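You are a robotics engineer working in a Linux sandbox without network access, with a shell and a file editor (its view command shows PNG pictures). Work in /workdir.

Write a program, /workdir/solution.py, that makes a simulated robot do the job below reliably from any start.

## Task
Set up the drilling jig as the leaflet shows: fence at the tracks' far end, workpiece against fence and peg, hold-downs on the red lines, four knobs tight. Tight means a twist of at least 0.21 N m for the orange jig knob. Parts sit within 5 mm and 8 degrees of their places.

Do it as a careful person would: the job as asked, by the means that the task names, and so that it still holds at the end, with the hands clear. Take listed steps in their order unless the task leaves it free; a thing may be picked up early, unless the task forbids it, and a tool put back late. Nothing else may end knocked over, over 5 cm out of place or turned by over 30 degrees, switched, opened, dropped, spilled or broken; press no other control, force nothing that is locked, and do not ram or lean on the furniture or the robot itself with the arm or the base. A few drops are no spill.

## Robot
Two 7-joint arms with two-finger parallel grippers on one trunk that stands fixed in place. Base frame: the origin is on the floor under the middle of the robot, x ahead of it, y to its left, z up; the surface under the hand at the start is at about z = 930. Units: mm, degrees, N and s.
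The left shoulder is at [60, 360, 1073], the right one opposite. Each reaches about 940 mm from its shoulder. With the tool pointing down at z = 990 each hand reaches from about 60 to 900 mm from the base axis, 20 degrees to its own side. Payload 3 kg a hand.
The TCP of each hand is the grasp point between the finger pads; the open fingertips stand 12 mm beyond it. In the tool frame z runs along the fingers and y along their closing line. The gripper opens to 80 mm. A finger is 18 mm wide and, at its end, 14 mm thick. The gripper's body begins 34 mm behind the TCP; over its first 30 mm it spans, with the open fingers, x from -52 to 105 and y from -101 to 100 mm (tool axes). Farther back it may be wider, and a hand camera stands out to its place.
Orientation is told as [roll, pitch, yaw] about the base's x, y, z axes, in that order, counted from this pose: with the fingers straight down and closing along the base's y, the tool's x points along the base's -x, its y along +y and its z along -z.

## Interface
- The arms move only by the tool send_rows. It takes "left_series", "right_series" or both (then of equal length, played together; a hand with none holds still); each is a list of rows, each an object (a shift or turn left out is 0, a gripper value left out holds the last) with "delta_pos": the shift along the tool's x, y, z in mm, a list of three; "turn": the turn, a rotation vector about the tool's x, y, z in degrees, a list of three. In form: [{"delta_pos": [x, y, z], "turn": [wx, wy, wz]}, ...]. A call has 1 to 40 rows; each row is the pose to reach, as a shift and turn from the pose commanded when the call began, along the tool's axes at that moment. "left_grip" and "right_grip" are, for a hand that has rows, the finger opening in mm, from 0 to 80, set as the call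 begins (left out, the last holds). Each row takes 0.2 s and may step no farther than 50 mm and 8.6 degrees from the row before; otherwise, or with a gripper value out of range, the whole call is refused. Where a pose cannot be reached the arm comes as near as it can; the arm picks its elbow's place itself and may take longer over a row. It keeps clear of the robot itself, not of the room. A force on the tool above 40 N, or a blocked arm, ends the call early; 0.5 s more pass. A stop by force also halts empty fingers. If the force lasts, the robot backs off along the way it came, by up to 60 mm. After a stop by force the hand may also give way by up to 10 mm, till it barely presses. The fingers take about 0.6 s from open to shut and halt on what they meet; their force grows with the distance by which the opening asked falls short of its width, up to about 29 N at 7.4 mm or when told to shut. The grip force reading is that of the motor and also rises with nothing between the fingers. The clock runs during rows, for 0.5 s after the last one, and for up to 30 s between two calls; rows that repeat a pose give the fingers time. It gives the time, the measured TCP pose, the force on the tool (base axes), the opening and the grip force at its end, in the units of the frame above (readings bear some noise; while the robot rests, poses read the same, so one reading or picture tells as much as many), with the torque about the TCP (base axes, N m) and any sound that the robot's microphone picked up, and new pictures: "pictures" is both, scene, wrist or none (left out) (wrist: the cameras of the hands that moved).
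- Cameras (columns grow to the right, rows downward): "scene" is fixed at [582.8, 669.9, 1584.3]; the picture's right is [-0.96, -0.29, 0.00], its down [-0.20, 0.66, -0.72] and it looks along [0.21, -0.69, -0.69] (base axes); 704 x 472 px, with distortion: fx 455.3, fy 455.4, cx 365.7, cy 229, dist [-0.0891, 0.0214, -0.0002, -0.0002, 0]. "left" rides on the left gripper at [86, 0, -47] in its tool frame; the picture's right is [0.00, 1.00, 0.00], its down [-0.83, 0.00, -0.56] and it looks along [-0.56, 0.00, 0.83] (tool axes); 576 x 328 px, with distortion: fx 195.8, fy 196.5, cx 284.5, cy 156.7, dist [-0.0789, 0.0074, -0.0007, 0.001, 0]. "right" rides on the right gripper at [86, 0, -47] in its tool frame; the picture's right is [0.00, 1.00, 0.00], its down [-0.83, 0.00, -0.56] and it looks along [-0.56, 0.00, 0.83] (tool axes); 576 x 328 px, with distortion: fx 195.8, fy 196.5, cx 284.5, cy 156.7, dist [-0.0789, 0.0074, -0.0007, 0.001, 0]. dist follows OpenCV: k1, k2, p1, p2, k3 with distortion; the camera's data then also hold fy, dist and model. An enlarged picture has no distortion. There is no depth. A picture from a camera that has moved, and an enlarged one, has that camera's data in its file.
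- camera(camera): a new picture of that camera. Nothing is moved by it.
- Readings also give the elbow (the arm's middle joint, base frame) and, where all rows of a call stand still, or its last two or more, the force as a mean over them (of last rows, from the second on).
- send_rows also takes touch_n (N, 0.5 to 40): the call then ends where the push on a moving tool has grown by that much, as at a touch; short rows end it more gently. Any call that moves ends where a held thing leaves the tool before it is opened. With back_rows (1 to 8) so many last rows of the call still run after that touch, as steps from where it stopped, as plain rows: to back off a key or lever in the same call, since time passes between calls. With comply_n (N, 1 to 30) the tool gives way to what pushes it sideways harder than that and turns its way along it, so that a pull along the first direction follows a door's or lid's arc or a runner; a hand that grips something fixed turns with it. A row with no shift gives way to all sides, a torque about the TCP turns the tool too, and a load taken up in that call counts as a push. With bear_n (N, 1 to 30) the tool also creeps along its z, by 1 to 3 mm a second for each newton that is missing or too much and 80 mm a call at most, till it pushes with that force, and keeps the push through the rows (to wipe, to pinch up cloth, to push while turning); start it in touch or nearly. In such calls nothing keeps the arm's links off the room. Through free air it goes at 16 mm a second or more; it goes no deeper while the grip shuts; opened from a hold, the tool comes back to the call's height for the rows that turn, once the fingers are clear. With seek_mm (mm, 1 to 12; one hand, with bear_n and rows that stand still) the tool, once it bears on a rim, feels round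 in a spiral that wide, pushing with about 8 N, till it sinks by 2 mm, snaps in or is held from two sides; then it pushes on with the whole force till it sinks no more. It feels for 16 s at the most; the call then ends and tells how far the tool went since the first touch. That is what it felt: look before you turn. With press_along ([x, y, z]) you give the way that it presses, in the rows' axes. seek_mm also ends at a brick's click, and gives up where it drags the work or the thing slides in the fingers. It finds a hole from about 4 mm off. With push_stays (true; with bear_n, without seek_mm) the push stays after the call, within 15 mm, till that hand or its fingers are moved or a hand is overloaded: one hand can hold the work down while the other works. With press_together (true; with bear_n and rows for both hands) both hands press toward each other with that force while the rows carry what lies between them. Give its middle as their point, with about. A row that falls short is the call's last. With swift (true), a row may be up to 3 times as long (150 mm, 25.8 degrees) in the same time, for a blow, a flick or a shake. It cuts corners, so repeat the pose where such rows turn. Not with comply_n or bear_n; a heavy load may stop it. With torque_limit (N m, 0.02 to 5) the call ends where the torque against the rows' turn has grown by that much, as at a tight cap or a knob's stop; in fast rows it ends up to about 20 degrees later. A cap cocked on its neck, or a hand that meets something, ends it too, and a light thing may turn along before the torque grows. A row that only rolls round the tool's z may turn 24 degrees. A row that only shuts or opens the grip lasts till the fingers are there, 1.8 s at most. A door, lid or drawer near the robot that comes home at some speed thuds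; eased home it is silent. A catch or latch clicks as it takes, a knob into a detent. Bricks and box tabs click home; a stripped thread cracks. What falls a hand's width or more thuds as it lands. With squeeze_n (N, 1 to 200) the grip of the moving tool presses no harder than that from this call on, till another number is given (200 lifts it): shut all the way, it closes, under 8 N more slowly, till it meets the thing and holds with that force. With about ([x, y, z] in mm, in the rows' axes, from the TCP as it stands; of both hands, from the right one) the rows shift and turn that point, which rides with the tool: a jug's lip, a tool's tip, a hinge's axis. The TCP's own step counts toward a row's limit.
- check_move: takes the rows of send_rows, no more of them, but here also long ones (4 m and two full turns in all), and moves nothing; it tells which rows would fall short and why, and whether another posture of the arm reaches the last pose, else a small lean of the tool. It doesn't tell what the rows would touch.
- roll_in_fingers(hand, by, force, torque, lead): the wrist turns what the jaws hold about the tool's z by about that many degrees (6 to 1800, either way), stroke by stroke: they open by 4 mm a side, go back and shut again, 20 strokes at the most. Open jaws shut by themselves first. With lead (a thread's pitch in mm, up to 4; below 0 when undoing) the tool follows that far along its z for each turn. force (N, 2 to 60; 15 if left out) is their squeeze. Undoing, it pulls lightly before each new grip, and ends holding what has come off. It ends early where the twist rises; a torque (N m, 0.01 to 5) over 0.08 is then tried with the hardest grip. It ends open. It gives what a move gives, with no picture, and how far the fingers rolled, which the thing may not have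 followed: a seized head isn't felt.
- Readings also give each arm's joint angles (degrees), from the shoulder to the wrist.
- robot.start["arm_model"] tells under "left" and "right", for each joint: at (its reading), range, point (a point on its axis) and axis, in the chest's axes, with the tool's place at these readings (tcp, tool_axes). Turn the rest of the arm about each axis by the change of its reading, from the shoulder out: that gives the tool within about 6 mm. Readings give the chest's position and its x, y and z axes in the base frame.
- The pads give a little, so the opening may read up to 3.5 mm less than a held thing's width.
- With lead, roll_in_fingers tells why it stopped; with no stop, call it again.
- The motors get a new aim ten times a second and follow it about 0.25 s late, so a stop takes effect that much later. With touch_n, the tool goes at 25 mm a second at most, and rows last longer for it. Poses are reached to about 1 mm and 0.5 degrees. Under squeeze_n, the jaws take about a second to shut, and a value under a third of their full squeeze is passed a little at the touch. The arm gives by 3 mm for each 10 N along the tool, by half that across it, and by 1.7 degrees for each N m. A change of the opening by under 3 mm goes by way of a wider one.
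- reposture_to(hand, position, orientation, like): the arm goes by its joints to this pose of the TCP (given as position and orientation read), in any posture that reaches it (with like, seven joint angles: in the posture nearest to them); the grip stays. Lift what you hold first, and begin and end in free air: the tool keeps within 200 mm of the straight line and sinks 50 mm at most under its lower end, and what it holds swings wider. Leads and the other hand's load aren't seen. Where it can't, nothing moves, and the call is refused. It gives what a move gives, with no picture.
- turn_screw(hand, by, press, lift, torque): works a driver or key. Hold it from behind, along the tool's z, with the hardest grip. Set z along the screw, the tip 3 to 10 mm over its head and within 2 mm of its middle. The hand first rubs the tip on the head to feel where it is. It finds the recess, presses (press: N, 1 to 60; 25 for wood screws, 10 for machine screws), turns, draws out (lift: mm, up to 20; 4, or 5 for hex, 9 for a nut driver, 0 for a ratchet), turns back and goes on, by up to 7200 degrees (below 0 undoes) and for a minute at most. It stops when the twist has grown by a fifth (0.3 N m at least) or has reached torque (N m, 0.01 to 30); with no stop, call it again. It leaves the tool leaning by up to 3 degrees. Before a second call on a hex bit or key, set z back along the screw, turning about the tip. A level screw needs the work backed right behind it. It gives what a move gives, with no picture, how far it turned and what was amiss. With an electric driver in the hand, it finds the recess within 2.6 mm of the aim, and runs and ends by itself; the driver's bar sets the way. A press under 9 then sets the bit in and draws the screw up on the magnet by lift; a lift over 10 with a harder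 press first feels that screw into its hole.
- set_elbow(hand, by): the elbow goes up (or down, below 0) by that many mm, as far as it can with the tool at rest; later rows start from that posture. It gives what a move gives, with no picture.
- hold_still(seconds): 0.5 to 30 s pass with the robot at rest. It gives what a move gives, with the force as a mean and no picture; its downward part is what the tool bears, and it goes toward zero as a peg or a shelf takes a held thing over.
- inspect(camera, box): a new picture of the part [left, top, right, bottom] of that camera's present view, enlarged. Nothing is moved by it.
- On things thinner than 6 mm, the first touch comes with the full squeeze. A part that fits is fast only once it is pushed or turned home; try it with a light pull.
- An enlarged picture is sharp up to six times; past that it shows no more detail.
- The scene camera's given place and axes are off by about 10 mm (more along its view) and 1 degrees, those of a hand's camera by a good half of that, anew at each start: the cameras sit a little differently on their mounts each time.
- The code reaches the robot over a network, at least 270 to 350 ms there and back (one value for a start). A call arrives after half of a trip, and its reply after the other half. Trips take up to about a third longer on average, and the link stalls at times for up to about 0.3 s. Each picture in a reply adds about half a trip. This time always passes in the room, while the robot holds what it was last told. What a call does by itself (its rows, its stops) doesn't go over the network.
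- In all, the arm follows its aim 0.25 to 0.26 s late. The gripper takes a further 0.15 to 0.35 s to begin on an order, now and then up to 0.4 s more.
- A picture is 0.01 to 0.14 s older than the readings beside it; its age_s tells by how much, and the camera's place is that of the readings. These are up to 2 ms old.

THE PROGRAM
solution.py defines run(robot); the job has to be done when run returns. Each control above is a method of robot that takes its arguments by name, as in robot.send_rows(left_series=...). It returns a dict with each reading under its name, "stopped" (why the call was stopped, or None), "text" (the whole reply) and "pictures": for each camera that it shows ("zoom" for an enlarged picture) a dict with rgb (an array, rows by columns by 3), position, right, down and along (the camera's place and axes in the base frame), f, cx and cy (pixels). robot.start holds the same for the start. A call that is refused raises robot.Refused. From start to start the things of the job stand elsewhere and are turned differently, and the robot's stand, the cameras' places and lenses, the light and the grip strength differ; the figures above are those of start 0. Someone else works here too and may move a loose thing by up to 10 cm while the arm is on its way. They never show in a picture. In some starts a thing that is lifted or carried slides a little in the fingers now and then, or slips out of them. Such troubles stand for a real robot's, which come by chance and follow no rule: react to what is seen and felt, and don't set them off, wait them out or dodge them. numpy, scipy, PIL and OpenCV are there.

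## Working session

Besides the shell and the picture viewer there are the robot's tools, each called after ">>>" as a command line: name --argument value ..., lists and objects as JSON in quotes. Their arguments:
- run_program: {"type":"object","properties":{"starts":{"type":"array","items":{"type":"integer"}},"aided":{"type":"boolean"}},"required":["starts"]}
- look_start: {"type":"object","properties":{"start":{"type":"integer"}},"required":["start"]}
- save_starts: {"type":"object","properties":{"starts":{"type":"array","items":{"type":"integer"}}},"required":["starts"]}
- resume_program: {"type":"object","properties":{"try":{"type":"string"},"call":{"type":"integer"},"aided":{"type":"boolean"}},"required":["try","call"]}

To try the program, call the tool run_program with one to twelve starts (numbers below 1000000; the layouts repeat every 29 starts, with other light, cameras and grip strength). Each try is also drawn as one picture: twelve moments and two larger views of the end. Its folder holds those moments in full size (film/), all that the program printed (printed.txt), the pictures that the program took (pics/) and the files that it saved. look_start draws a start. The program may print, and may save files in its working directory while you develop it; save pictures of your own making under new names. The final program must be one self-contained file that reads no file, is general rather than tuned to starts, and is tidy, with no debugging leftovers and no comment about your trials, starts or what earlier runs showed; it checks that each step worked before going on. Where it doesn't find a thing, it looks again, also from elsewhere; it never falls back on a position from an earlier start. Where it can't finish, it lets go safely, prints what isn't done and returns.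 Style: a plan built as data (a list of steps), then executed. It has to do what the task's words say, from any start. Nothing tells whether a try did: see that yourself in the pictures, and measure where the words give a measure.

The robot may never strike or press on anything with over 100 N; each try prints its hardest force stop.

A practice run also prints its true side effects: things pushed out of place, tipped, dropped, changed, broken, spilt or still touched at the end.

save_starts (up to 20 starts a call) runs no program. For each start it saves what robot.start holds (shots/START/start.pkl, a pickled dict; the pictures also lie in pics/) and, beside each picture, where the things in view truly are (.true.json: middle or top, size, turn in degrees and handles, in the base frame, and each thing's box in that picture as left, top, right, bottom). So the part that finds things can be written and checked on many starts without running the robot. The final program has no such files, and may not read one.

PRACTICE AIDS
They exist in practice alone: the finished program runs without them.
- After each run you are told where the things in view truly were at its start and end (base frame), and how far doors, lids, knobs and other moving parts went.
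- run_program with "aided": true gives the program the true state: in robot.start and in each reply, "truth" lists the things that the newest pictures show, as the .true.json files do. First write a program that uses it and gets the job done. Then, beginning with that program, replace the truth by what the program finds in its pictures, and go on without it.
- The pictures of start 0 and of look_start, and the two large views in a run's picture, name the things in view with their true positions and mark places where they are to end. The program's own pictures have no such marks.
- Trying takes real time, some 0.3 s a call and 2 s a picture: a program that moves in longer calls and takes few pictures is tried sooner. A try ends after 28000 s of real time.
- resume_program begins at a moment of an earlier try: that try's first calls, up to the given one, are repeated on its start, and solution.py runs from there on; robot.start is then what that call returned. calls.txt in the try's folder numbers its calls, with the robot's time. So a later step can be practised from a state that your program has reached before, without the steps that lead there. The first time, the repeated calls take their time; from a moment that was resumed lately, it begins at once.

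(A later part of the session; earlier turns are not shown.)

```bash
cd /workdir; wc -l src/*.py; cat dev/sm.sh; cat dev/lg.sh; cat dev/tails/steps.py; cat dev/hooks.py; cat dev/ed.py
```

```text
  186 src/a_geometry.py
  104 src/b_parts.py
  297 src/c_vision.py
  104 src/d_room.py
  189 src/e_hand.py
  274 src/f_cell.py
  150 src/g_plan.py
  176 src/h_skills.py
  377 src/i_jobs.py
   93 src/j_run.py
 1950 total
#!/bin/bash
# summary of runs: step times and troubles
for r in "$@"; do for d in /workdir/runs/${r}*; do echo "== $(basename $d)"; grep -aE "STEP|TROUBLE|REFUSED|Error|DONE" $d/log.txt | sed -E 's/\[([0-9]+) ([0-9]+)s\] === STEP ([0-9]+).*/S\3@\1:\2/; s/ DONE.*/ END/; s/TROUBLE/!/; s/\(left hand\)|\(right hand\)//; s/; the commanded.*//; s/\(the readings.*//' | cut -c1-130 | tr '\n' ' '; echo; done; done
#!/bin/bash
# lg.sh RUN 'from pattern' [lines] [width]
sed -n "/$2/,\$p" /workdir/runs/$1/log.txt | sed 's/ M \[[^]]*\]//; s/ q \[[^]]*\]//; s/left_grip/g/; s/right_grip/g/; s/ (left hand)//; s/ (right hand)//; s/ true yaw / ty /' | grep -v "^\[[0-9]* [0-9]*s\]   [lr] 1  \[" | cut -c1-${4:-190} | head -${3:-60}
FROM, FIRST, LAST, STATE = None, 0, 17, None
def run(robot):
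    global R
    R = Rec(robot); done = []
    try:
        if FROM:
            cell, R.n = restore(R, f'/workdir/runs/{FROM}/state{FIRST if STATE is None else STATE}.pkl')
        else:
            cell = Cell(R); persist(cell, 'calibration', cell.calibrate_cameras); persist(cell, 'survey', cell.survey); dump(cell, 'state0.pkl')
        for k in range(FIRST, LAST):
            R.say('=== STEP', k, PLAN[k].name)
            persist(cell, PLAN[k].name, PLAN[k].job(cell, PLAN[k]).do); dump(cell, f'state{k+1}.pkl'); done.append((k + 1, R.n))
        park(cell)
    except Exception:
        R.say(traceback.format_exc()); print(traceback.format_exc()[-250:])
    R.say('DONE', done); print(done[-1:], round(time.time()-R.t0))


# ---- DEV HOOKS
import pickle, time, traceback, copy, os
np.set_printoptions(precision=2, suppress=True, linewidth=200)
NM={'stop peg':'peg','walnut jig fence':'fence','cherry workpiece':'work','hold-down arm':'hold','track bolt':'bolt','orange jig knob':'knob','drill table':'table'}
LIMIT = 2400
class Rec:
    """Records the calls."""
    def __init__(s, robot, n=0):
        s.robot, s.start, s.Refused, s.n, s.clock, s.truth = robot, robot.start, robot.Refused, n, 0, []
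        s.f = open('replies.pkl', 'wb'); pickle.dump(('start', {}, robot.start), s.f); s.log = open('log.txt', 'w'); s.t0=time.time()
    def say(s, *a):
        print(f'[{s.n} {s.clock:.0f}s]', *a, file=s.log, flush=True)
    def __getattr__(s, name):
        if name.startswith('__'): raise AttributeError(name)
        def call(**k):
            if s.clock > LIMIT: raise RuntimeError('dev time limit')
            try: r = getattr(s.robot, name)(**k)
            except s.Refused as e:
                s.say('REFUSED', name, e); pickle.dump((name, k, str(e)), s.f); s.n += 1; raise
            s.n += 1; s.clock = r.get('clock', s.clock); s.last = r
            if 'truth' in r: s.truth = r['truth']['things'] if isinstance(r['truth'], dict) else r['truth']
            q = dict(r); q['pictures'] = {c: {**p, 'rgb': None} for c, p in r.get('pictures', {}).items()}
            pickle.dump((name, k, q), s.f); s.f.flush()
            if name == 'send_rows':
                h = 'left' if 'left_series' in k else 'right'
                o = {a: b for a, b in k.items() if 'series' not in a}
                s.say(' ', h[0], len(k[h + '_series']), o or '', r[h + '_position'], r[h + '_orientation'], 'F', r[h + '_force'], 'M', r[h + '_moment'], 'g', r[h + '_finger_gap'], 'q', [round(v) for v in r[h+'_joint angles']], (r['stopped'] or '').replace('the force on the tool changed by as much as was asked','TOUCH').split('; the commanded')[0][:170], r.get('sound', ''))
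            elif name in ('set_elbow', 'reposture_to'): s.say('  ', name, k['hand'], r[k['hand']+'_position'], r[k['hand']+'_elbow'], [round(v) for v in r[k['hand']+'_joint angles']], r['stopped'], r['text'][:100].replace(chr(10),' '))
            elif name == 'check_move' and 'fall short' in r['text']: s.say('  check', r['text'][:200])
            return r
        return call
R = None
def err(kind, pose):
    c = apply(pose, KINDS[kind].shape.middle[None])[0] if kind != 'table' else place_of(pose) - 18 * Z
    t = [t for t in R.truth if NM.get(t['name']) == kind]
    out = f'{c.round(1)} yaw {heading(pose[:,0]):.1f} tilt {np.degrees(np.arccos(np.clip(pose[2,2],-1,1))):.1f}'
    if t:
        t = min(t, key=lambda t: np.linalg.norm(c - t['centre'])); out += f" ERR {(c - t['centre']).round(1)} true yaw {t['yaw']} tilt {t['tilt']}"
    return out
def hook(owner, name, after):
    f = getattr(owner, name) if owner else globals()[name]
    def g(*a, **k):
        r = f(*a, **k); after(r, *a, **k); return r
    if owner: setattr(owner, name, g)
    else: globals()[name] = g
_vi = View.__init__
def _view_init(s, picture, hand):
    _vi(s, picture, hand); s.n = R.n if R else 0
View.__init__ = _view_init
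def _vstate(s):
    d = dict(s.__dict__); d['maps'] = {}; d['light'] = (s.light - 12).astype(np.uint8); d['colour'] = None; return d
def _vset(s, d):
    s.__dict__.update(d); s.light = s.light.astype(np.float32) + 12; s.colour = np.log(s.light) @ OPPONENTS
def dump(cell, name):
    def vw(v): return dict(_vstate(v), hand=v.hand.side, gripper=None, gap=0)
    hands = {k: {a: b for a, b in h.__dict__.items() if a not in ('robot', 'load')} for k, h in cell.hands.items()}
    things = [(t.kind, t.pose, [vw(v) for v in t.views], t.score) for t in cell.things]
    fitted = {k: cell.things.index(t) for k, t in cell.fitted.items()}
    pickle.dump(dict(n=R.n, hands=hands, things=things, fitted=fitted, drawn=cell.table_drawn, table=cell.table, board=cell.board[1]), open(name, 'wb'))
def restore(robot, name):
    D = pickle.load(open(name, 'rb')); cell = Cell.__new__(Cell); cell.hands = {}
    for k, d in D['hands'].items():
        h = cell.hands[k] = Hand.__new__(Hand); h.__dict__.update(d); h.robot = robot; h.load = None
    def vw(d):
        v = View.__new__(View); _vset(v, d); v.hand = cell.hands[d['hand']]; v.gripper = gripper_shape(80); return v
    cell.things = [Thing(k, p, [vw(v) for v in vs], s) for k, p, vs, s in D['things']]
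    cell.fitted = {k: cell.things[i] for k, i in D['fitted'].items()}
    cell.last_lost = None; cell.refusal = robot.Refused; cell.calibrated = True; cell.table_drawn = D.get('drawn', False); cell.table = D['board']; cell.anchor_board(); cell.table = D['table']
    return cell, D['n']
hook(None, 'locate', lambda r, kind, views, *a: R and R.say('locate', kind, [v.n for v in views], f'{r[1]:.2f}', r[0] is not None and err(kind, r[0])))
hook(Cell, 'find_table', lambda r, c: R.say('table', err('table', c.table)))
hook(Cell, 'feel_table', lambda r, c, h: R.say('felt', r))
hook(None, 'calibrate', lambda r, *a: R.say('calibrate', err('table', r[0]), np.array(r[1])))
hook(Cell, 'refit_table', lambda r, c, v: R.say('refit', v.n, err('table', c.table)))
hook(Cell, 'relocate', lambda r, c, t, *a, **k: R.say('relocate', r, t.kind, f'{t.score:.2f}', err(t.kind, t.pose)))
hook(Cell, 'measure', lambda r, c, t, *a: R.say('measure', r, t.kind, t.views and t.views[0].n, f'{t.score:.2f}', err(t.kind, t.pose), 'rel', place_of(inverse(c.table) @ t.pose)))
_cl = Cell.check_load
def _check_load(c, h):
    before = h.held; R.say('load before', h.load.kind, err(h.load.kind, h.at @ before)); r = _cl(c, h)
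    R.say('load', h.load.kind, 'slid', difference(before, h.held), err(h.load.kind, h.at @ h.held)); return r
Cell.check_load = _check_load
hook(Cell, 'confirm', lambda r, c, t, h: R.say('confirm', t.kind, err(t.kind, t.pose)))
_pick = pick
def pick(cell, thing, m):
    R.say('PICK', thing.kind, m.hand.name, f'cost {m.cost:.1f} lean {lean_of(m.start@m.grip):.0f}>{lean_of(m.goal@m.grip):.0f} final {m.final} tcp', place_of(m.grip)); _pick(cell, thing, m)
hook(None, 'lower', lambda r, *a: R.say('lower left', round(r, 2)))
hook(None, 'release', lambda r, *a: R.say('released'))
_push = push
def push(cell, thing, point, way, travel, *a):
    R.say('PUSH', thing.kind, way, round(travel, 1)); return _push(cell, thing, point, way, travel, *a)
hook(None, 'set_aside', lambda r, c, t: R.say('ASIDE', r, t.kind, t.middle))
hook(KnobJob, 'best_stroke', lambda r, j: R.say('STROKE', r[0].name, r[2], 'lean', round(lean_of(r[1]))))
_ti = Trouble.__init__
def _tinit(s, *a):
    _ti(s, *a); R and R.say('TROUBLE', *a)
Trouble.__init__ = _tinit
def sub(f,a,b,n=1):
    f='/workdir/'+f; s=open(f).read(); assert s.count(a)>=1,(f,a); assert n==0 or s.count(a)==n,(f,a,s.count(a)); open(f,'w').write(s.replace(a,b))
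def cut(f,a,b,new):
    f='/workdir/'+f; s=open(f).read(); i=s.index(a); j=s.index(b,i) if b else len(s); open(f,'w').write(s[:i]+new+s[j:])
A,B,C,D,E,F,G,H,I,J=['src/'+x+'.py' for x in('a_geometry','b_parts','c_vision','d_room','e_hand','f_cell','g_plan','h_skills','i_jobs','j_run')]
```

```bash
cd /workdir; cat src/e_hand.py
```

```text
# ---------------------------------------------------------------- moving

DOWN = np.diag([-1., 1, -1, 1])     # the tool with its fingers straight down, closing along the base's y
WIDE_OPEN = 80
FULL_REACH = 711                    # from the shoulder to the wrist, short of a straight elbow
CEILING = 1135                      # the hand stays under what hangs over the bench


def tool_pose(settings):
    """The tool's pose from its place, its twist about the vertical and its lean toward x and y."""
    x, y, z, twist, lean_x, lean_y = settings
    return shift(x, y, z) @ turn((lean_y, -lean_x, 0)) @ turn(twist * Z) @ DOWN


def between(a, b, mm, degrees):
    """Even steps from pose a to pose b, without a."""
    step = difference(a, b)
    count = int(max(distance(a, b) / (mm, degrees))) + 1
    return [moved(a, step * (k + 1) / count) for k in range(count)]


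class Hand:
    """One arm with its gripper and camera. aim is the pose last commanded, at the one last read."""

    def __init__(self, robot, name, side):
        self.robot, self.name, self.side = robot, name, side
        self.shoulder = np.array([60, 360 * side, 1073])
        self.rest = tool_pose((400, 420 * side, 1120, 0, 0, 0))
        self.lens = {key: robot.start['pictures'][name][key] for key in ('f', 'cx', 'cy', 'dist')}
        self.mount, self.cast = MOUNT, np.float32([.1, .12])
        self.load = self.held = None        # the thing in the fingers, and its pose in the tool's frame
        self.source = None                  # the tool's pose when it took that thing
        self.read(robot.start)
        self.aim = self.at

    def read(self, reply):
        position, angles, self.gap, self.force, self.moment, self.elbow = (
            np.array(reply[f'{self.name}_{key}'], float)[()]
            for key in ('position', 'orientation', 'finger_gap', 'force', 'moment', 'elbow'))
        self.at = shift(position) @ turn(Rotation.from_euler('xyz', angles, degrees=True).as_rotvec(degrees=True)) @ DOWN

    @property
    def parked(self):
        return distance(self.aim, self.rest)[0] < 30

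    def posture(self, tools):
        """For tool poses: the wrist's place from the shoulder, the arm's bearing and the hand's spin on the arm."""
        axis = tools[..., :3, 2]
        arm = place_of(tools) - 207 * axis - self.shoulder
        wrist = arm - 88 * unit(arm - dot(arm, axis)[..., None] * axis)
        twist = np.degrees(np.arctan2(-tools[..., 1, 0] - tools[..., 0, 1], tools[..., 1, 1] - tools[..., 0, 0]))
        bearing = heading(arm) - 45 * self.side
        return wrist, bearing, wrap(twist - bearing)

    def settings(self, tool):
        """The reverse of tool_pose, with the twist that the wrist can take."""
        _, bearing, spin = self.posture(tool)
        return np.r_[place_of(tool), bearing + spin, unit(tool[:2, 2]) * lean_of(tool)]

    def strain(self, tools):
        """What tool poses cost the arm; infinite where it can't take them."""
        wrist, _, spin = self.posture(tools)
        reach, lean = np.linalg.norm(wrist, axis=-1), lean_of(tools)
        sideways = np.degrees(abs(dot(np.cross(Z, unit(wrist)), tools[..., :3, 2])))
        spare = 152 - .4 * sideways - abs(spin)
        costs = (lean / 20) ** 2 + (sideways / 30) ** 2 + np.maximum(reach - 700, 0) / 5 + (spin / 130) ** 4
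        return np.where((tools[..., 2, 2] < -.4) & (reach <= FULL_REACH) & (spare >= 0), costs, np.inf)

    def costs(self, ground, tools, gaps):
        """Strain and crowding together."""
        costs = self.strain(tools)
        able = np.isfinite(costs)
        able[able] = ground.above(self.posture(tools[able])[0] + self.shoulder, 14) > 68
        costs[~able] = np.inf
        costs[able] += ground.crowding(tools[able], np.broadcast_to(gaps, able.shape)[able])
        return costs

    def within_reach(self, tool):
        """The pose drawn toward the shoulder as far as needed."""
        for _ in range(4):
            wrist = self.posture(tool)[0]
            tool = shift(-unit(wrist * (1, 1, 0)) * max(np.linalg.norm(wrist) - FULL_REACH - 1, 0)) @ tool
        return tool

    def sweep(self, a, b, mm, degrees):
        """Reachable poses from settings a to settings b, without a."""
        count = int(max(np.linalg.norm((b - a).reshape(2, 3), axis=1) / (mm, degrees))) + 1
        return [self.within_reach(tool_pose(settings)) for settings in np.linspace(a, b, count + 1)[1:]]

    def rows(self, poses):
        steps = [difference(self.aim, pose).tolist() for pose in poses]
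        return {f'{self.name}_series': [dict(delta_pos=step[:3], turn=step[3:]) for step in steps]}

    def can_take(self, poses):
        """Ask the robot whether the arm gets through these poses."""
        stops = [self.settings(pose) for pose in (self.aim, *poses)]
        way = [pose for a, b in zip(stops, stops[1:]) for pose in self.sweep(a, b, 300, 50)]
        try:
            return 'fall short' not in self.robot.check_move(**self.rows(way[:40]))['text']
        except self.robot.Refused:
            return True

    def follow(self, poses, gap=None, **options):
        """Send the poses as rows; True if a touch or a torque ended the move."""
        if gap is not None:
            options[f'{self.name}_grip'] = float(min(gap, WIDE_OPEN))
        for first in range(0, len(poses), 40):
            reply = self.robot.send_rows(**self.rows(poses[first:first + 40]), **options)
            self.read(reply)
            stop, last = reply['stopped'], poses[first:first + 40][-1]
            missed = (distance(last, self.at) > (15, 6)).any()
            self.aim = self.at if stop or missed or 'out of reach' in reply['text'] else last
            if self.load and self.gap < 3:
                raise Trouble(f'the {self.load.kind} slipped out of the fingers')
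            if stop and 'asked' in stop:
                return True
            if stop or missed:
                raise Trouble(f'the {self.name} hand did not get there: {stop or "out of reach"}')
        return False

    def slide(self, goal, mm=20, **options):
        """Go straight, at mm a row."""
        return self.follow(between(self.aim, goal, mm, 8), **options)

    def settle(self, goal, tolerance=.7):
        """Take up what the joints' friction leaves of a move."""
        points = apply(self.held, self.load.shape.corners) if self.load else grid((-15, 15), (-15, 15), [0])
        for _ in range(3):
            if np.linalg.norm(apply(self.at, points) - apply(goal, points), axis=1).max() < tolerance:
                break
            self.follow(between(self.aim, moved(self.aim, .7 * difference(self.at, goal)), 2, 1))
        self.aim = self.at

    def raise_elbow(self):
        """The elbow drifts sideways with each move, which costs the wrist its range."""
        aside = unit(np.cross(Z, self.posture(self.at)[0]))
        if abs((self.elbow - self.shoulder) @ aside) > 70:
            self.read(self.robot.set_elbow(hand=self.name, by=200))
            self.aim = self.at

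    def straighten(self):
        """At the resting place, take the arm's plainest posture."""
        self.read(self.robot.reposture_to(hand=self.name, position=place_of(self.rest).tolist(), orientation=[0, 0, 0],
                                          like=[5 * self.side, -39, 0, 147, 0, 72, 5 * self.side]))
        self.aim = self.at

    def set_fingers(self, gap):
        self.follow([self.aim], gap)

    def headroom(self, ground, tools, *gaps):
        """How high the hand and its load are over the ground near them."""
        points = [apply(tools, BODY), *(finger_points(tools, np.full(len(tools), gap)) for gap in gaps)]
        if self.load:
            points.append(apply(tools @ self.held, self.load.shape.edges[::2, 0]))
        return ground.above(np.concatenate(points, 1), 12).min(1)

    def travel(self, ground, goal, gap=None):
        """Go up, across as low as is safe, and down."""
        start, end = self.settings(self.aim), self.settings(goal)
        way = np.array([self.aim, *self.sweep(start, end, 35, 7.5)])
        for _ in range(2):
            need = way[:, 2, 3] + 12 - self.headroom(ground, way, self.gap, self.gap if gap is None else gap)
            need = maximum_filter1d(need, 3)
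            need = np.minimum(np.maximum.accumulate(need), np.maximum.accumulate(need[::-1])[::-1])
            lifts = np.maximum(np.minimum(need, CEILING) - way[:, 2, 3], 0)
            way = np.array([self.within_reach(shift(lift * Z) @ tool) for lift, tool in zip(lifts, way)])
        across = [pose for a, b in zip(way, way[1:]) for pose in between(a, b, 48, 8.4)]
        up, down = self.sweep(start, self.settings(way[0]), 18, 8), self.sweep(self.settings(way[-1]), end, 18, 8)
        if gap is not None and abs(gap - self.gap) > 3 and way[0, 2, 3] > start[2] + 3:
            self.follow(up)
            up = []
        self.follow(up + up[-1:] + across + across[-1:] * (len(down) > 1) + down, gap)
        self.raise_elbow()

    def look(self, point=None, size=None):
        """The camera's whole picture, or size mm of it round a point."""
        whole = np.array([576, 328])
        box = np.r_[0, 0, whole]
        if point is not None:
            seen = apply(inverse(self.at @ self.mount), point[None])[0]
            flat = seen[:2] / max(seen[2], 20)
            square = min(flat @ flat, 3)
            bent = flat * (1 + self.lens['dist'][0] * square + self.lens['dist'][1] * square ** 2)
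            half = np.clip(size * self.lens['f'] / max(seen[2], 20) * np.hypot(1, flat[1]) / whole[1], .17, 1) * whole / 2
            centre = np.clip(self.lens['f'] * bent + (self.lens['cx'], self.lens['cy']), half, whole - half)
            box = np.r_[centre - half, centre + half]
        return View(self.robot.inspect(camera=self.name, box=box.round().astype(int).tolist())['pictures']['zoom'], self)
```

```bash
cd /workdir; cat src/f_cell.py src/g_plan.py
```

```text
# ---------------------------------------------------------------- knowing where things are

FOUND = .42     # the least score of a fit that is believed
# Hand places in the table's frame for the left hand, mirrored for the right: x, y, z, twist, lean.
CALIBRATION_STATIONS = [((-110, -70, 112, 0, 0, 0), [(30, -100, 0), (-80, -100, 0), (-80, 100, 0)]),
                        ((-90, 130, 112, 0, 0, 0), [(30, 100, 0), (-80, 100, 0)]),
                        ((-30, 150, 110, -95, 0, 0), [(50, 90, 0), (-80, 100, 0)]),
                        ((40, 10, 122, -185, 22, 0), [(50, 90, 0), (50, -100, 0)])]
SURVEY_STATIONS = [[(-1, (40, 30, 140, -180, 25, 0)), (-1, (60, 290, 150, -180, 25, 0)), (-1, (-130, 290, 150, -180, 25, 0)),
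                    (1, (-190, 30, 150, -180, 25, 0)), (1, (-130, 290, 150, -180, 25, 0)), (1, (60, 290, 150, -180, 25, 0))],
                   [(side, (x, y, 125, -165, 25, 0)) for side in (1, -1)
                    for x, y in ((90, 90), (90, 220), (60, 400), (-60, 450), (-60, 240), (-190, 430), (-200, 170), (-70, 60))]]


@dataclass(eq=False)
class Thing:
    kind: str
    pose: np.ndarray
    views: list     # pictures that show it where it lies
    score: float

    @property
    def shape(self):
        return KINDS[self.kind].shape

    @property
    def middle(self):
        return apply(self.pose, self.shape.middle[None])[0]


class Cell:
    """The two hands and what is known of the table and the parts."""

    def __init__(self, robot):
        self.hands = {1: Hand(robot, 'left', 1), -1: Hand(robot, 'right', -1)}
        self.table = shift(730, 0, 930 - BENCH)
        self.refusal, self.calibrated, self.table_drawn = robot.Refused, False, False
        self.base = self.board = self.last_lost = None
        self.things, self.fitted = [], {}       # fitted: the thing in the jig for each step's name
        self.anchor_board()

    def anchor_board(self):
        self.board = (board_shape(), self.table)
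        self.base = Ground(self.table[2, 3] + BENCH, [self.board, *bounds(self.table)]).grown(0)

    def loose(self, *kinds):
        return [thing for thing in self.things if thing.kind in kinds and thing not in self.fitted.values()]

    def missing(self, kind):
        return KINDS[kind].count - sum(thing.kind == kind for thing in self.things)

    def on_table(self, thing, apron=0):
        """Whether a thing lies on the table, or up to apron mm in front of it."""
        x, y, _ = apply(inverse(self.table), thing.middle[None])[0]
        return -120 - apron < x < 120 and abs(y) < 150 + apron / 5

    def forget(self, thing):
        self.last_lost = thing.middle
        self.things = [other for other in self.things if other is not thing]
        self.fitted = {name: other for name, other in self.fitted.items() if other is not thing}

    def parts(self, without=None):
        """Shapes and poses of the things that are not in a hand."""
        away = [without, *(hand.load for hand in self.hands.values())]
        return [(thing.shape, thing.pose) for thing in self.things if thing not in away]

    def pieces(self, without=None, near=None):
        """The table and the parts, or only those near a point."""
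        parts = self.parts(without)
        if near is not None:
            parts = [(shape, pose) for shape, pose in parts
                     if np.linalg.norm(apply(pose, shape.edges[::9, 0]) - near, axis=1).min() < 130]
        return [(TABLE, self.table), *parts]

    def ground(self, without=None):
        return Ground(self.base, self.pieces(without))

    def park(self, hand):
        if not hand.parked:
            hand.travel(self.ground(), hand.rest)

    def go(self, hand, goal, gap=None):
        """Bring a hand to a pose, the other one out of the way first."""
        self.park(self.hands[-hand.side])
        hand.travel(self.ground(), goal, gap)

    def visit(self, side, station):
        hand = self.hands[side]
        self.go(hand, hand.within_reach(self.table @ tool_pose(np.multiply(station, (1, side, 1, side, 1, side)))), WIDE_OPEN)
        return hand

    # ---- the table

    def move_table(self, pose):
        """Note a new pose of the table, and of what is on it."""
        for thing in self.fitted.values():
            thing.pose, thing.views = pose @ inverse(self.table) @ thing.pose, []
        self.table = pose

    def find_table(self):
        """Search for the table, the first time from where the hands are."""
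        poses = [self.table @ turn(yaw * Z) for yaw in span(24, 4)]
        stations = [None] * (not self.calibrated) + [(-190, 40, 155, 0, 0, 0), (-60, 120, 155, -180, 25, 0)]
        for station, side in itertools.product(stations, self.hands):
            view = (self.visit(side, station) if station else self.hands[side]).look()
            spread = (30, 30, .01, .01, .01, 5) if self.calibrated else (30, 30, 20, 1, 1, 5)
            fits = [fit([view], TABLE, pose, spread, (12, 8, 6, 4, 3, 2))
                    for _, pose in search(view, TABLE, poses, grid(span(160, 6), span(200, 6), [0]), 6)[:2]]
            pose, score = max(fits, key=lambda result: result[1], default=(None, 0))
            if score > FOUND / (1 + .4 * len(self.fitted) ** .3):
                return self.move_table(shift(*pose[:2, 3], self.table[2, 3]) @ turn(heading(pose[:, 0]) * Z))
        raise Trouble('the table is not in sight')

    def calibrate_cameras(self):
        """Find the table, feel how high it is, and look at it from several sides with each hand."""
        self.find_table()
        self.anchor_board()
        self.table[2, 3] = self.feel_table(self.hands[1])
        views = []
        for side, hand in self.hands.items():
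            wide, close, hues = [], [], []
            for station, marks in CALIBRATION_STATIONS:
                wide.append(self.visit(side, station).look())
                pixels = wide[-1].project(apply(self.table, grid(span(80, 20), span(60, 20), [0])))[0]
                hues.append(sample(wide[-1].colour, pixels[wide[-1].shows(pixels)])[:, 1:])
                close += [hand.look(point, 110) for point in apply(self.table, np.array(marks) * (1, side, 1))]
            hand.cast = np.median(np.concatenate(hues), 0)
            self.table, scores = calibrate(wide + close, calibrate_roughly(wide, self.table), (5, 4, 3, 2, 1.2))
            if np.median(scores) < FOUND:
                raise Trouble(f"the {hand.name} camera's pictures of the table do not agree")
            views += close
        self.table, _ = calibrate(views, self.table, (2, 1.2, 1, 1))
        self.anchor_board()
        self.calibrated = True

    def feel_table(self, hand):
        over = self.table @ tool_pose((-50, 0, 22, 0, 0, 0))
        self.go(hand, over, 0)
        if not hand.slide(shift(-25 * Z) @ over, 1, touch_n=3):
            raise Trouble('the table is not where it was seen')
        return hand.at[2, 3] - 12.3

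    def refit_table(self, view):
        """The table stands free, so it is measured again before it is relied on."""
        pose, score = fit([view], TABLE, self.table, (2, 2, .01, .01, .01, .5), (6, 4, 3, 2, 1.2, 1, 1), self.parts())
        if score < FOUND / 2:
            raise Trouble('the table is not where it was')
        self.move_table(pose)

    # ---- the parts

    def survey(self, kinds=KINDS, near=None):
        """Look round the bench for parts, first near a point; where some are still missing, again from closer."""
        for thorough, stations in enumerate(SURVEY_STATIONS):
            if near is not None:
                x, y, _ = apply(inverse(self.table), near[None])[0]
                stations = sorted(stations, key=lambda s: np.hypot(s[1][0] + 40 - x, s[0] * s[1][1] - y))
            for side, station in stations:
                if not any(self.missing(kind) for kind in kinds) and (thorough or near is not None):
                    return
                self.scan(self.visit(side, station), kinds)

    def scan(self, hand, kinds):
        """Enlarge each patch of a part's colour that isn't known yet, and try the part's outline on it."""
        wide, eye = hand.look(), place_of(hand.at @ hand.mount)
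        for kind in (kind for kind in KINDS if kind in kinds):
            size, ground = KINDS[kind].size, self.ground()
            places = blobs(wide, kind, [(MARKINGS, self.table), (wide.gripper, wide.tool), *self.parts()], ground)
            places = [place for place in places if unit(eye - place)[2] > .64 and on_bench(apply(inverse(self.table), place[None])[0])]
            for place in places[:self.missing(kind) + 2]:
                if any(shape.depth(apply(inverse(pose), place[None]))[0] > -3 for shape, pose in self.parts()):
                    continue
                view = hand.look(place, size + 40)
                pose, score = locate(kind, [view], place, 10 + size / 5, ground, self.pieces(near=place))
                if score > FOUND:
                    self.enter(Thing(kind, pose, [view], score * view.outline(KINDS[kind].shape, pose).share))

    def enter(self, new):
        """Add a thing; of two in one place, and of too many, the worst seen one goes."""
        self.things.append(new)
        rivals = [thing for thing in self.loose(*KINDS)
                  if np.linalg.norm(thing.middle - new.middle) < 10 + (thing.kind == new.kind) * KINDS[new.kind].size / 8]
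        if len(rivals) > 1 or self.missing(new.kind) < 0:
            self.forget(min(rivals if len(rivals) > 1 else self.loose(new.kind), key=lambda thing: thing.score))

    def vantage(self, hand, ground, point, range_, near):
        """The cost and the tool pose of a good look at a point, with little turning from the pose near."""
        tools = []
        for twist, lean in grid(span(180, 30), (0, 15, 30)):
            tool = turn((hand.settings(near)[3] + twist) * Z) @ DOWN @ turn(lean * Y)
            tools.append(hand.within_reach(shift(point - place_of(tool @ hand.mount @ shift(range_ * Z))) @ tool))
        lifts = np.maximum(12 - hand.headroom(ground, np.array(tools), WIDE_OPEN), 0)
        tools = np.array([shift(lift * Z) @ tool for lift, tool in zip(lifts, tools)])
        cameras = tools @ hand.mount
        sights = place_of(cameras) - point
        slant, aside = (np.degrees(np.arccos(np.clip(dot(unit(sights), axis), -1, 1))) for axis in (Z, -cameras[:, :3, 2]))
        blocked = (ground.above(point + sights[:, None] * np.linspace(.1, .6, 26)[:, None], 2) < 0).any(1)
        turns = np.array([abs(hand.settings(tool)[3] - hand.settings(near)[3]) for tool in tools])
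        costs = hand.strain(shift(-Z) @ tools) + turns / 40 + 15 * blocked + np.linalg.norm(sights, axis=1) / 15
        costs += (slant / 28) ** 3 + (aside / 20) ** 2 + 1000 * (tools[:, 2, 3] > CEILING)
        return costs.min(), tools[costs.argmin()]

    def view_of(self, point, size, thing=None, hand=None, near=None):
        """Go and take an enlarged picture of a point, with the better hand if none is named."""
        ground, options = self.ground(thing), []
        for each in [hand] if hand else self.hands.values():
            cost, tool = self.vantage(each, ground, point, max(140, size * .55), each.aim if near is None else near)
            options.append((cost + 4 * each.parked, tool, each))
        _, tool, hand = min(options, key=lambda option: option[0])
        self.go(hand, hand.within_reach(tool), WIDE_OPEN)
        return hand.look(point, size)

    def relocate(self, thing, hand=None, near=None):
        """Measure a loose thing from nearby; if it is gone, forget it and look round from there."""
        kind, size = thing.kind, KINDS[thing.kind].size
        view = self.view_of(thing.middle, size + 30, thing, hand, near)
        place = (thing.middle, 8 + size / 10, self.ground(thing), self.pieces(thing, thing.middle))
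        pose, score = locate(kind, [view], *place)
        if score < FOUND:
            self.forget(thing)
            self.scan(view.hand, [kind])
            return False
        if thing.views:
            joint, agreed = locate(kind, [view, thing.views[0]], *place)
            pose = joint if agreed > .8 * score else pose
        if kind == 'fence':
            holes = [view.hand.look(point, 100) for point in apply(pose, grid([0], (-105, 105), [25]))]
            pose, _ = fit(holes, thing.shape, pose, RESTING, (2, 1.2, .8, .7), place[3])
        thing.pose, thing.views, thing.score = pose, [view], score
        return True

    def confirm(self, thing, hand):
        """A last look from just above a thing, before the fingers go down."""
        view, others = hand.look(thing.middle, KINDS[thing.kind].size + 15), self.pieces(thing, thing.middle)
        pose, score = fit([view, *thing.views], thing.shape, thing.pose, RESTING / (3, 3, 1, 1, 1, 3), (3, 2, 1.2, .8, .7), others)
        if fit([view], thing.shape, pose, RESTING / (9, 9, 1, 1, 1, 9), (1.2, .8, .7), others)[1] < .6 * FOUND:
            raise Trouble(f'the {thing.kind} has been moved')
        thing.pose = pose

    def measure(self, thing, reach=12):
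        """Measure a thing in the jig, and the table with it, from a second side if need be; False if it isn't there."""
        top = apply(thing.pose, thing.shape.corners)[:, 2].max()
        point, near = np.r_[thing.middle[:2], max(top - 10, thing.middle[2])], None
        for _ in range(2):
            view = self.view_of(point, KINDS[thing.kind].size + reach, thing, near=near)
            self.refit_table(view.hand.look(point, 220))
            others = self.pieces(thing, point)
            starts = search(view, thing.shape, [thing.pose], grid(span(reach, 1.5), span(6, 1.5), [0]), 1.5, others)
            fits = [fit([view], thing.shape, pose, RESTING / (2, 2, 1, 1, 1, 2), (3, 2, 1.2, .8, .7, .7), others)
                    for pose in (thing.pose, *(pose for _, pose in starts))]
            pose, thing.score = max(fits, key=lambda result: result[1])
            if thing.score > FOUND:
                thing.pose, thing.views = pose, [view]
                return True
            near = turn(150 * Z, place_of(view.tool)) @ view.tool
        return False

    def check_load(self, hand):
        """Look at how the thing sits in the fingers. It counts as slid or swung only if that fits clearly better."""
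        thing, pose = hand.load, hand.at @ hand.held
        closing, frame = hand.at[:3, 1], hand.at.copy()
        frame[:3, 2] = unit(pose[:3, 2] - closing * (pose[:3, 2] @ closing) + .01 * frame[:3, 2])
        frame[:3, 0] = np.cross(closing, frame[:3, 2])
        view = hand.look(apply(pose, thing.shape.middle[None])[0], KINDS[thing.kind].size + 25)
        spin, reaches = 10 if thing.kind == 'bolt' else .1, (6, 4, 3, 2, 1.2, .8, .7, .7)
        firm, score = fit([view], thing.shape, pose, (.15, .15, .15, .15, .3, spin), reaches[3:], frame=frame)
        options = [(score, firm if thing.kind == 'bolt' else pose)]
        for swing, play, doubt in [(0, .5, .2)] + [(swing, 3, .23) for swing in (0, 4, -4, 10, -10)]:
            start = turn(swing * closing, place_of(frame)) @ pose
            slid, score = fit([view], thing.shape, start, (4, .3, 4, .3, play, spin), reaches, frame=frame)
            options.append((score - doubt, slid))
        hand.held = inverse(hand.at) @ max(options, key=lambda option: option[0])[1]


# ---------------------------------------------------------------- choosing grips

PLAY, LEAST_PLAY = 12, 7    # how much wider than a part the fingers open
HOVER = 30                  # how high over a grip the hand waits
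REGRIP = 12                 # what it costs to set a part down for a new grip
# Where on the pad a part is pinched (tool x, z), and what that costs.
MIDDLE, END, CORNERS = [(0, 3, 0)], [(0, 7, 1.5)], [(5, 8.5, 4), (-5, 8.5, 4)]


def pinches(points, closings, width, spots, cost=0., final=True):
    """Rows of tool pose, width, cost and fitness for the jig, for every pitch about each closing line."""
    rows = []
    for point, closing in itertools.product(points, closings):
        across = X if closing[2] else np.cross(closing, Z)
        frame = shift(point)
        frame[:3, :3] = np.c_[across, closing, np.cross(across, closing)]
        rows += [(frame @ turn(pitch * Y) @ shift(-x, 0, -z), width, cost + extra, final)
                 for pitch in range(0, 360, 10) for x, z, extra in spots]
    return rows


def spokes(step, first=0):
    return [turn(angle * Z)[:3, 0] for angle in range(first, 360, step)]


class Handling:
    """How a kind of part can be held, and how it can rest between two grips."""

    def __init__(self, kind, rests, rows, steepest=1):
        self.shape, self.rests = KINDS[kind].shape, [turn(np.array(rest, float)) for rest in rests]
        rows = [row for row in rows if row[0][2, 2] <= steepest and self.clears(*row[:2])]
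        self.tools, self.widths, self.costs, self.final = map(np.array, zip(*rows))

    def clears(self, tool, width):
        """Whether nothing but the pads would touch the part."""
        return (gripper_shape(width + 2).depth(apply(inverse(tool), self.shape.edges[:, 0])).max() < -.7
                and self.shape.depth(apply(tool, BODY)).max() < -4)

    def efforts(self, hands, ground, poses, rise=HOVER, play=LEAST_PLAY):
        """The cost of each grip with each hand, for the part at each pose and rise mm over it."""
        tools = np.array(poses)[:, None] @ self.tools
        return np.stack([np.maximum(hand.costs(ground, tools, self.widths + play), hand.strain(shift(rise * Z) @ tools))
                         for hand in hands], 1)

    def stages(self, table, ground):
        """Free places to rest a part on: the table's front, and its very edge, where the hand can lean farther."""
        poses, costs = [], []
        for rest, yaw, (inset, y, cost) in itertools.product(self.rests, range(0, 360, 30), ((35, 0, 0), (4, 40, 3), (4, -40, 3))):
            pose = turn(yaw * Z) @ rest
            low, high = (bound(apply(pose, self.shape.corners), 0) for bound in (np.min, np.max))
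            pose = table @ shift(TRACK_ENTRY + inset - low[0], y - (low[1] + high[1]) / 2, -low[2]) @ pose
            if ground.above(apply(pose, self.shape.edges[:, 0]), 6).min() > -1:
                poses.append(pose)
                costs.append(cost)
        return poses, np.array(costs)

    def lay_bys(self, board, ground, near):
        """Poses in which the part rests in the clear beside the table, at the spots nearest to a point."""
        reach = np.linalg.norm(self.shape.corners - self.shape.middle, axis=1).max()
        spots = apply(board, grid(range(-150, 70, 15), [y for y in range(-480, 481, 15) if abs(y) > 220], [0]))
        spots[:, 2] -= ground.above(spots)
        near_by = grid(span(reach + 20, 5), span(reach + 20, 5), [0])
        heights, ranges = ground.above(spots[:, None] + near_by), np.linalg.norm(near_by, axis=1)
        clear = (heights[:, ranges < reach].max(1) < 1) & (heights[:, ranges < reach + 20].min(1) > -1)
        spots = sorted(spots[clear], key=lambda spot: np.linalg.norm(spot - near))
        poses = [turn(yaw * Z) @ rest @ shift(-self.shape.middle) for rest in self.rests for yaw in range(0, 360, 30)]
        return [shift(spot - apply(pose, self.shape.corners)[:, 2].min() * Z) @ pose for spot in spots[:12:4] for pose in poses]


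@functools.cache
def handling(kind):
    if kind == 'peg':
        return Handling(kind, [0 * Z, 90 * Y], pinches([9 * Z, 36 * Z], spokes(30), 16, MIDDLE + END + CORNERS))
    if kind == 'bolt':
        return Handling(kind, [0 * Z, 98 * X, 101 * Y],
                        pinches([36 * Z], spokes(30), 7.8, MIDDLE) + pinches([29 * Z], spokes(30), 7.8, MIDDLE + END, .5)
                        + pinches([23 * Z], spokes(30), 7.8, END + CORNERS, 1), steepest=.2)
    if kind == 'knob':
        return Handling(kind, [0 * Z, 180 * X, 90 * Y],
                        pinches([15.5 * Z], spokes(60), 30.8, MIDDLE + END)
                        + pinches([12.5 * Z], spokes(60), 30.8, END + CORNERS, 1, False)
                        + pinches([12.5 * Z], spokes(60, 30), 34.7, MIDDLE + END + CORNERS, 2, False))
    if kind == 'hold':
        return Handling(kind, [16 * Y, -90 * Y, 90 * X, -90 * X],
                        [row for x in (-24, -10, 4, 18, 32) for row in pinches([(x, 0, 25.8)], (Y, -Y), 24, MIDDLE + END, abs(x) / 20)]
                        + pinches(grid((-24, 4, 32), [0], [28]), (Y, -Y), 24, END, 4)
                        + pinches(grid((0, 14, 28), [0], [25.8]), (Z, -Z), 11.9, MIDDLE + END + CORNERS, 1, False))
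    width, height, reach = dict(fence=(50, 22, 60), work=(56, 13, 40))[kind]
    return Handling(kind, [0 * Z], [row for y in span(reach, 10) for row in
                                    pinches([(0, y, height)], (X, -X), width, MIDDLE + END, (y / 25) ** 2)], steepest=-.7)


@dataclass
class Move:
    """One hand takes a thing with one grip and brings it to a goal, in the jig or on the way there."""
    cost: float
    hand: Hand
    grip: np.ndarray
    width: float
    start: np.ndarray
    goal: np.ndarray
    final: bool


def squared_up(thing):
    """The pose that a thing takes as the fingers close: a hold-down that leans sideways rights itself."""
    roll = (np.degrees(np.arctan2(*thing.pose[2, 1:3])) + 45) % 90 - 45
    if thing.kind != 'hold' or abs(roll) < 8 or abs(thing.pose[2, 0]) > .7:
        return thing.pose
    return thing.pose @ turn(-roll * X, about=(0, 0, 25.8))


def can_be_taken(cell, thing, ground, pose=None):
    pose = squared_up(thing) if pose is None else pose
    return np.isfinite(handling(thing.kind).efforts(cell.hands.values(), ground, [pose])).any()


def moves(cell, thing, seats, regrips):
    """First moves toward one of the seats, the cheapest whole way first.

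    seats gives, for the ground, the poses that would do and their efforts.
    """
    grips, hands, ground = handling(thing.kind), list(cell.hands.values()), cell.ground(thing)
    start = squared_up(thing)
    taking = grips.efforts(hands, ground, [start])[0] + grips.costs
    goals, ahead = seats(ground)
    count = len(goals)
    stages, extra = grips.stages(cell.table, ground) if regrips and (taking + ahead).min() > REGRIP + 2 else ([], [])
    if stages:
        resting = grips.efforts(hands, ground, stages)
        for _ in range(regrips):
            onward = (resting + grips.costs + ahead.min(0)).min((1, 2)) + REGRIP + extra
            ahead = np.r_[ahead[:count], resting + onward[:, None, None]]
    totals, options = taking + ahead.min(0), []
    for hand, grip in zip(*np.unravel_index(np.argsort(totals, axis=None)[:30], totals.shape)):
        goal = ahead[:, hand, grip].argmin()
        options.append(Move(totals[hand, grip], hands[hand], grips.tools[grip], grips.widths[grip], start,
                            [*goals, *stages][goal], goal < count))
    return [move for move in options if np.isfinite(move.cost)]


def first_possible(cell, options):
    """The first of the moves that the robot itself finds within its reach, with the other hand out of the way."""
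    for move in options:
        cell.park(cell.hands[-move.hand.side])
        if move.hand.can_take([move.start @ move.grip, move.goal @ move.grip]):
            return move
    raise Trouble('no hand gets at it')
```

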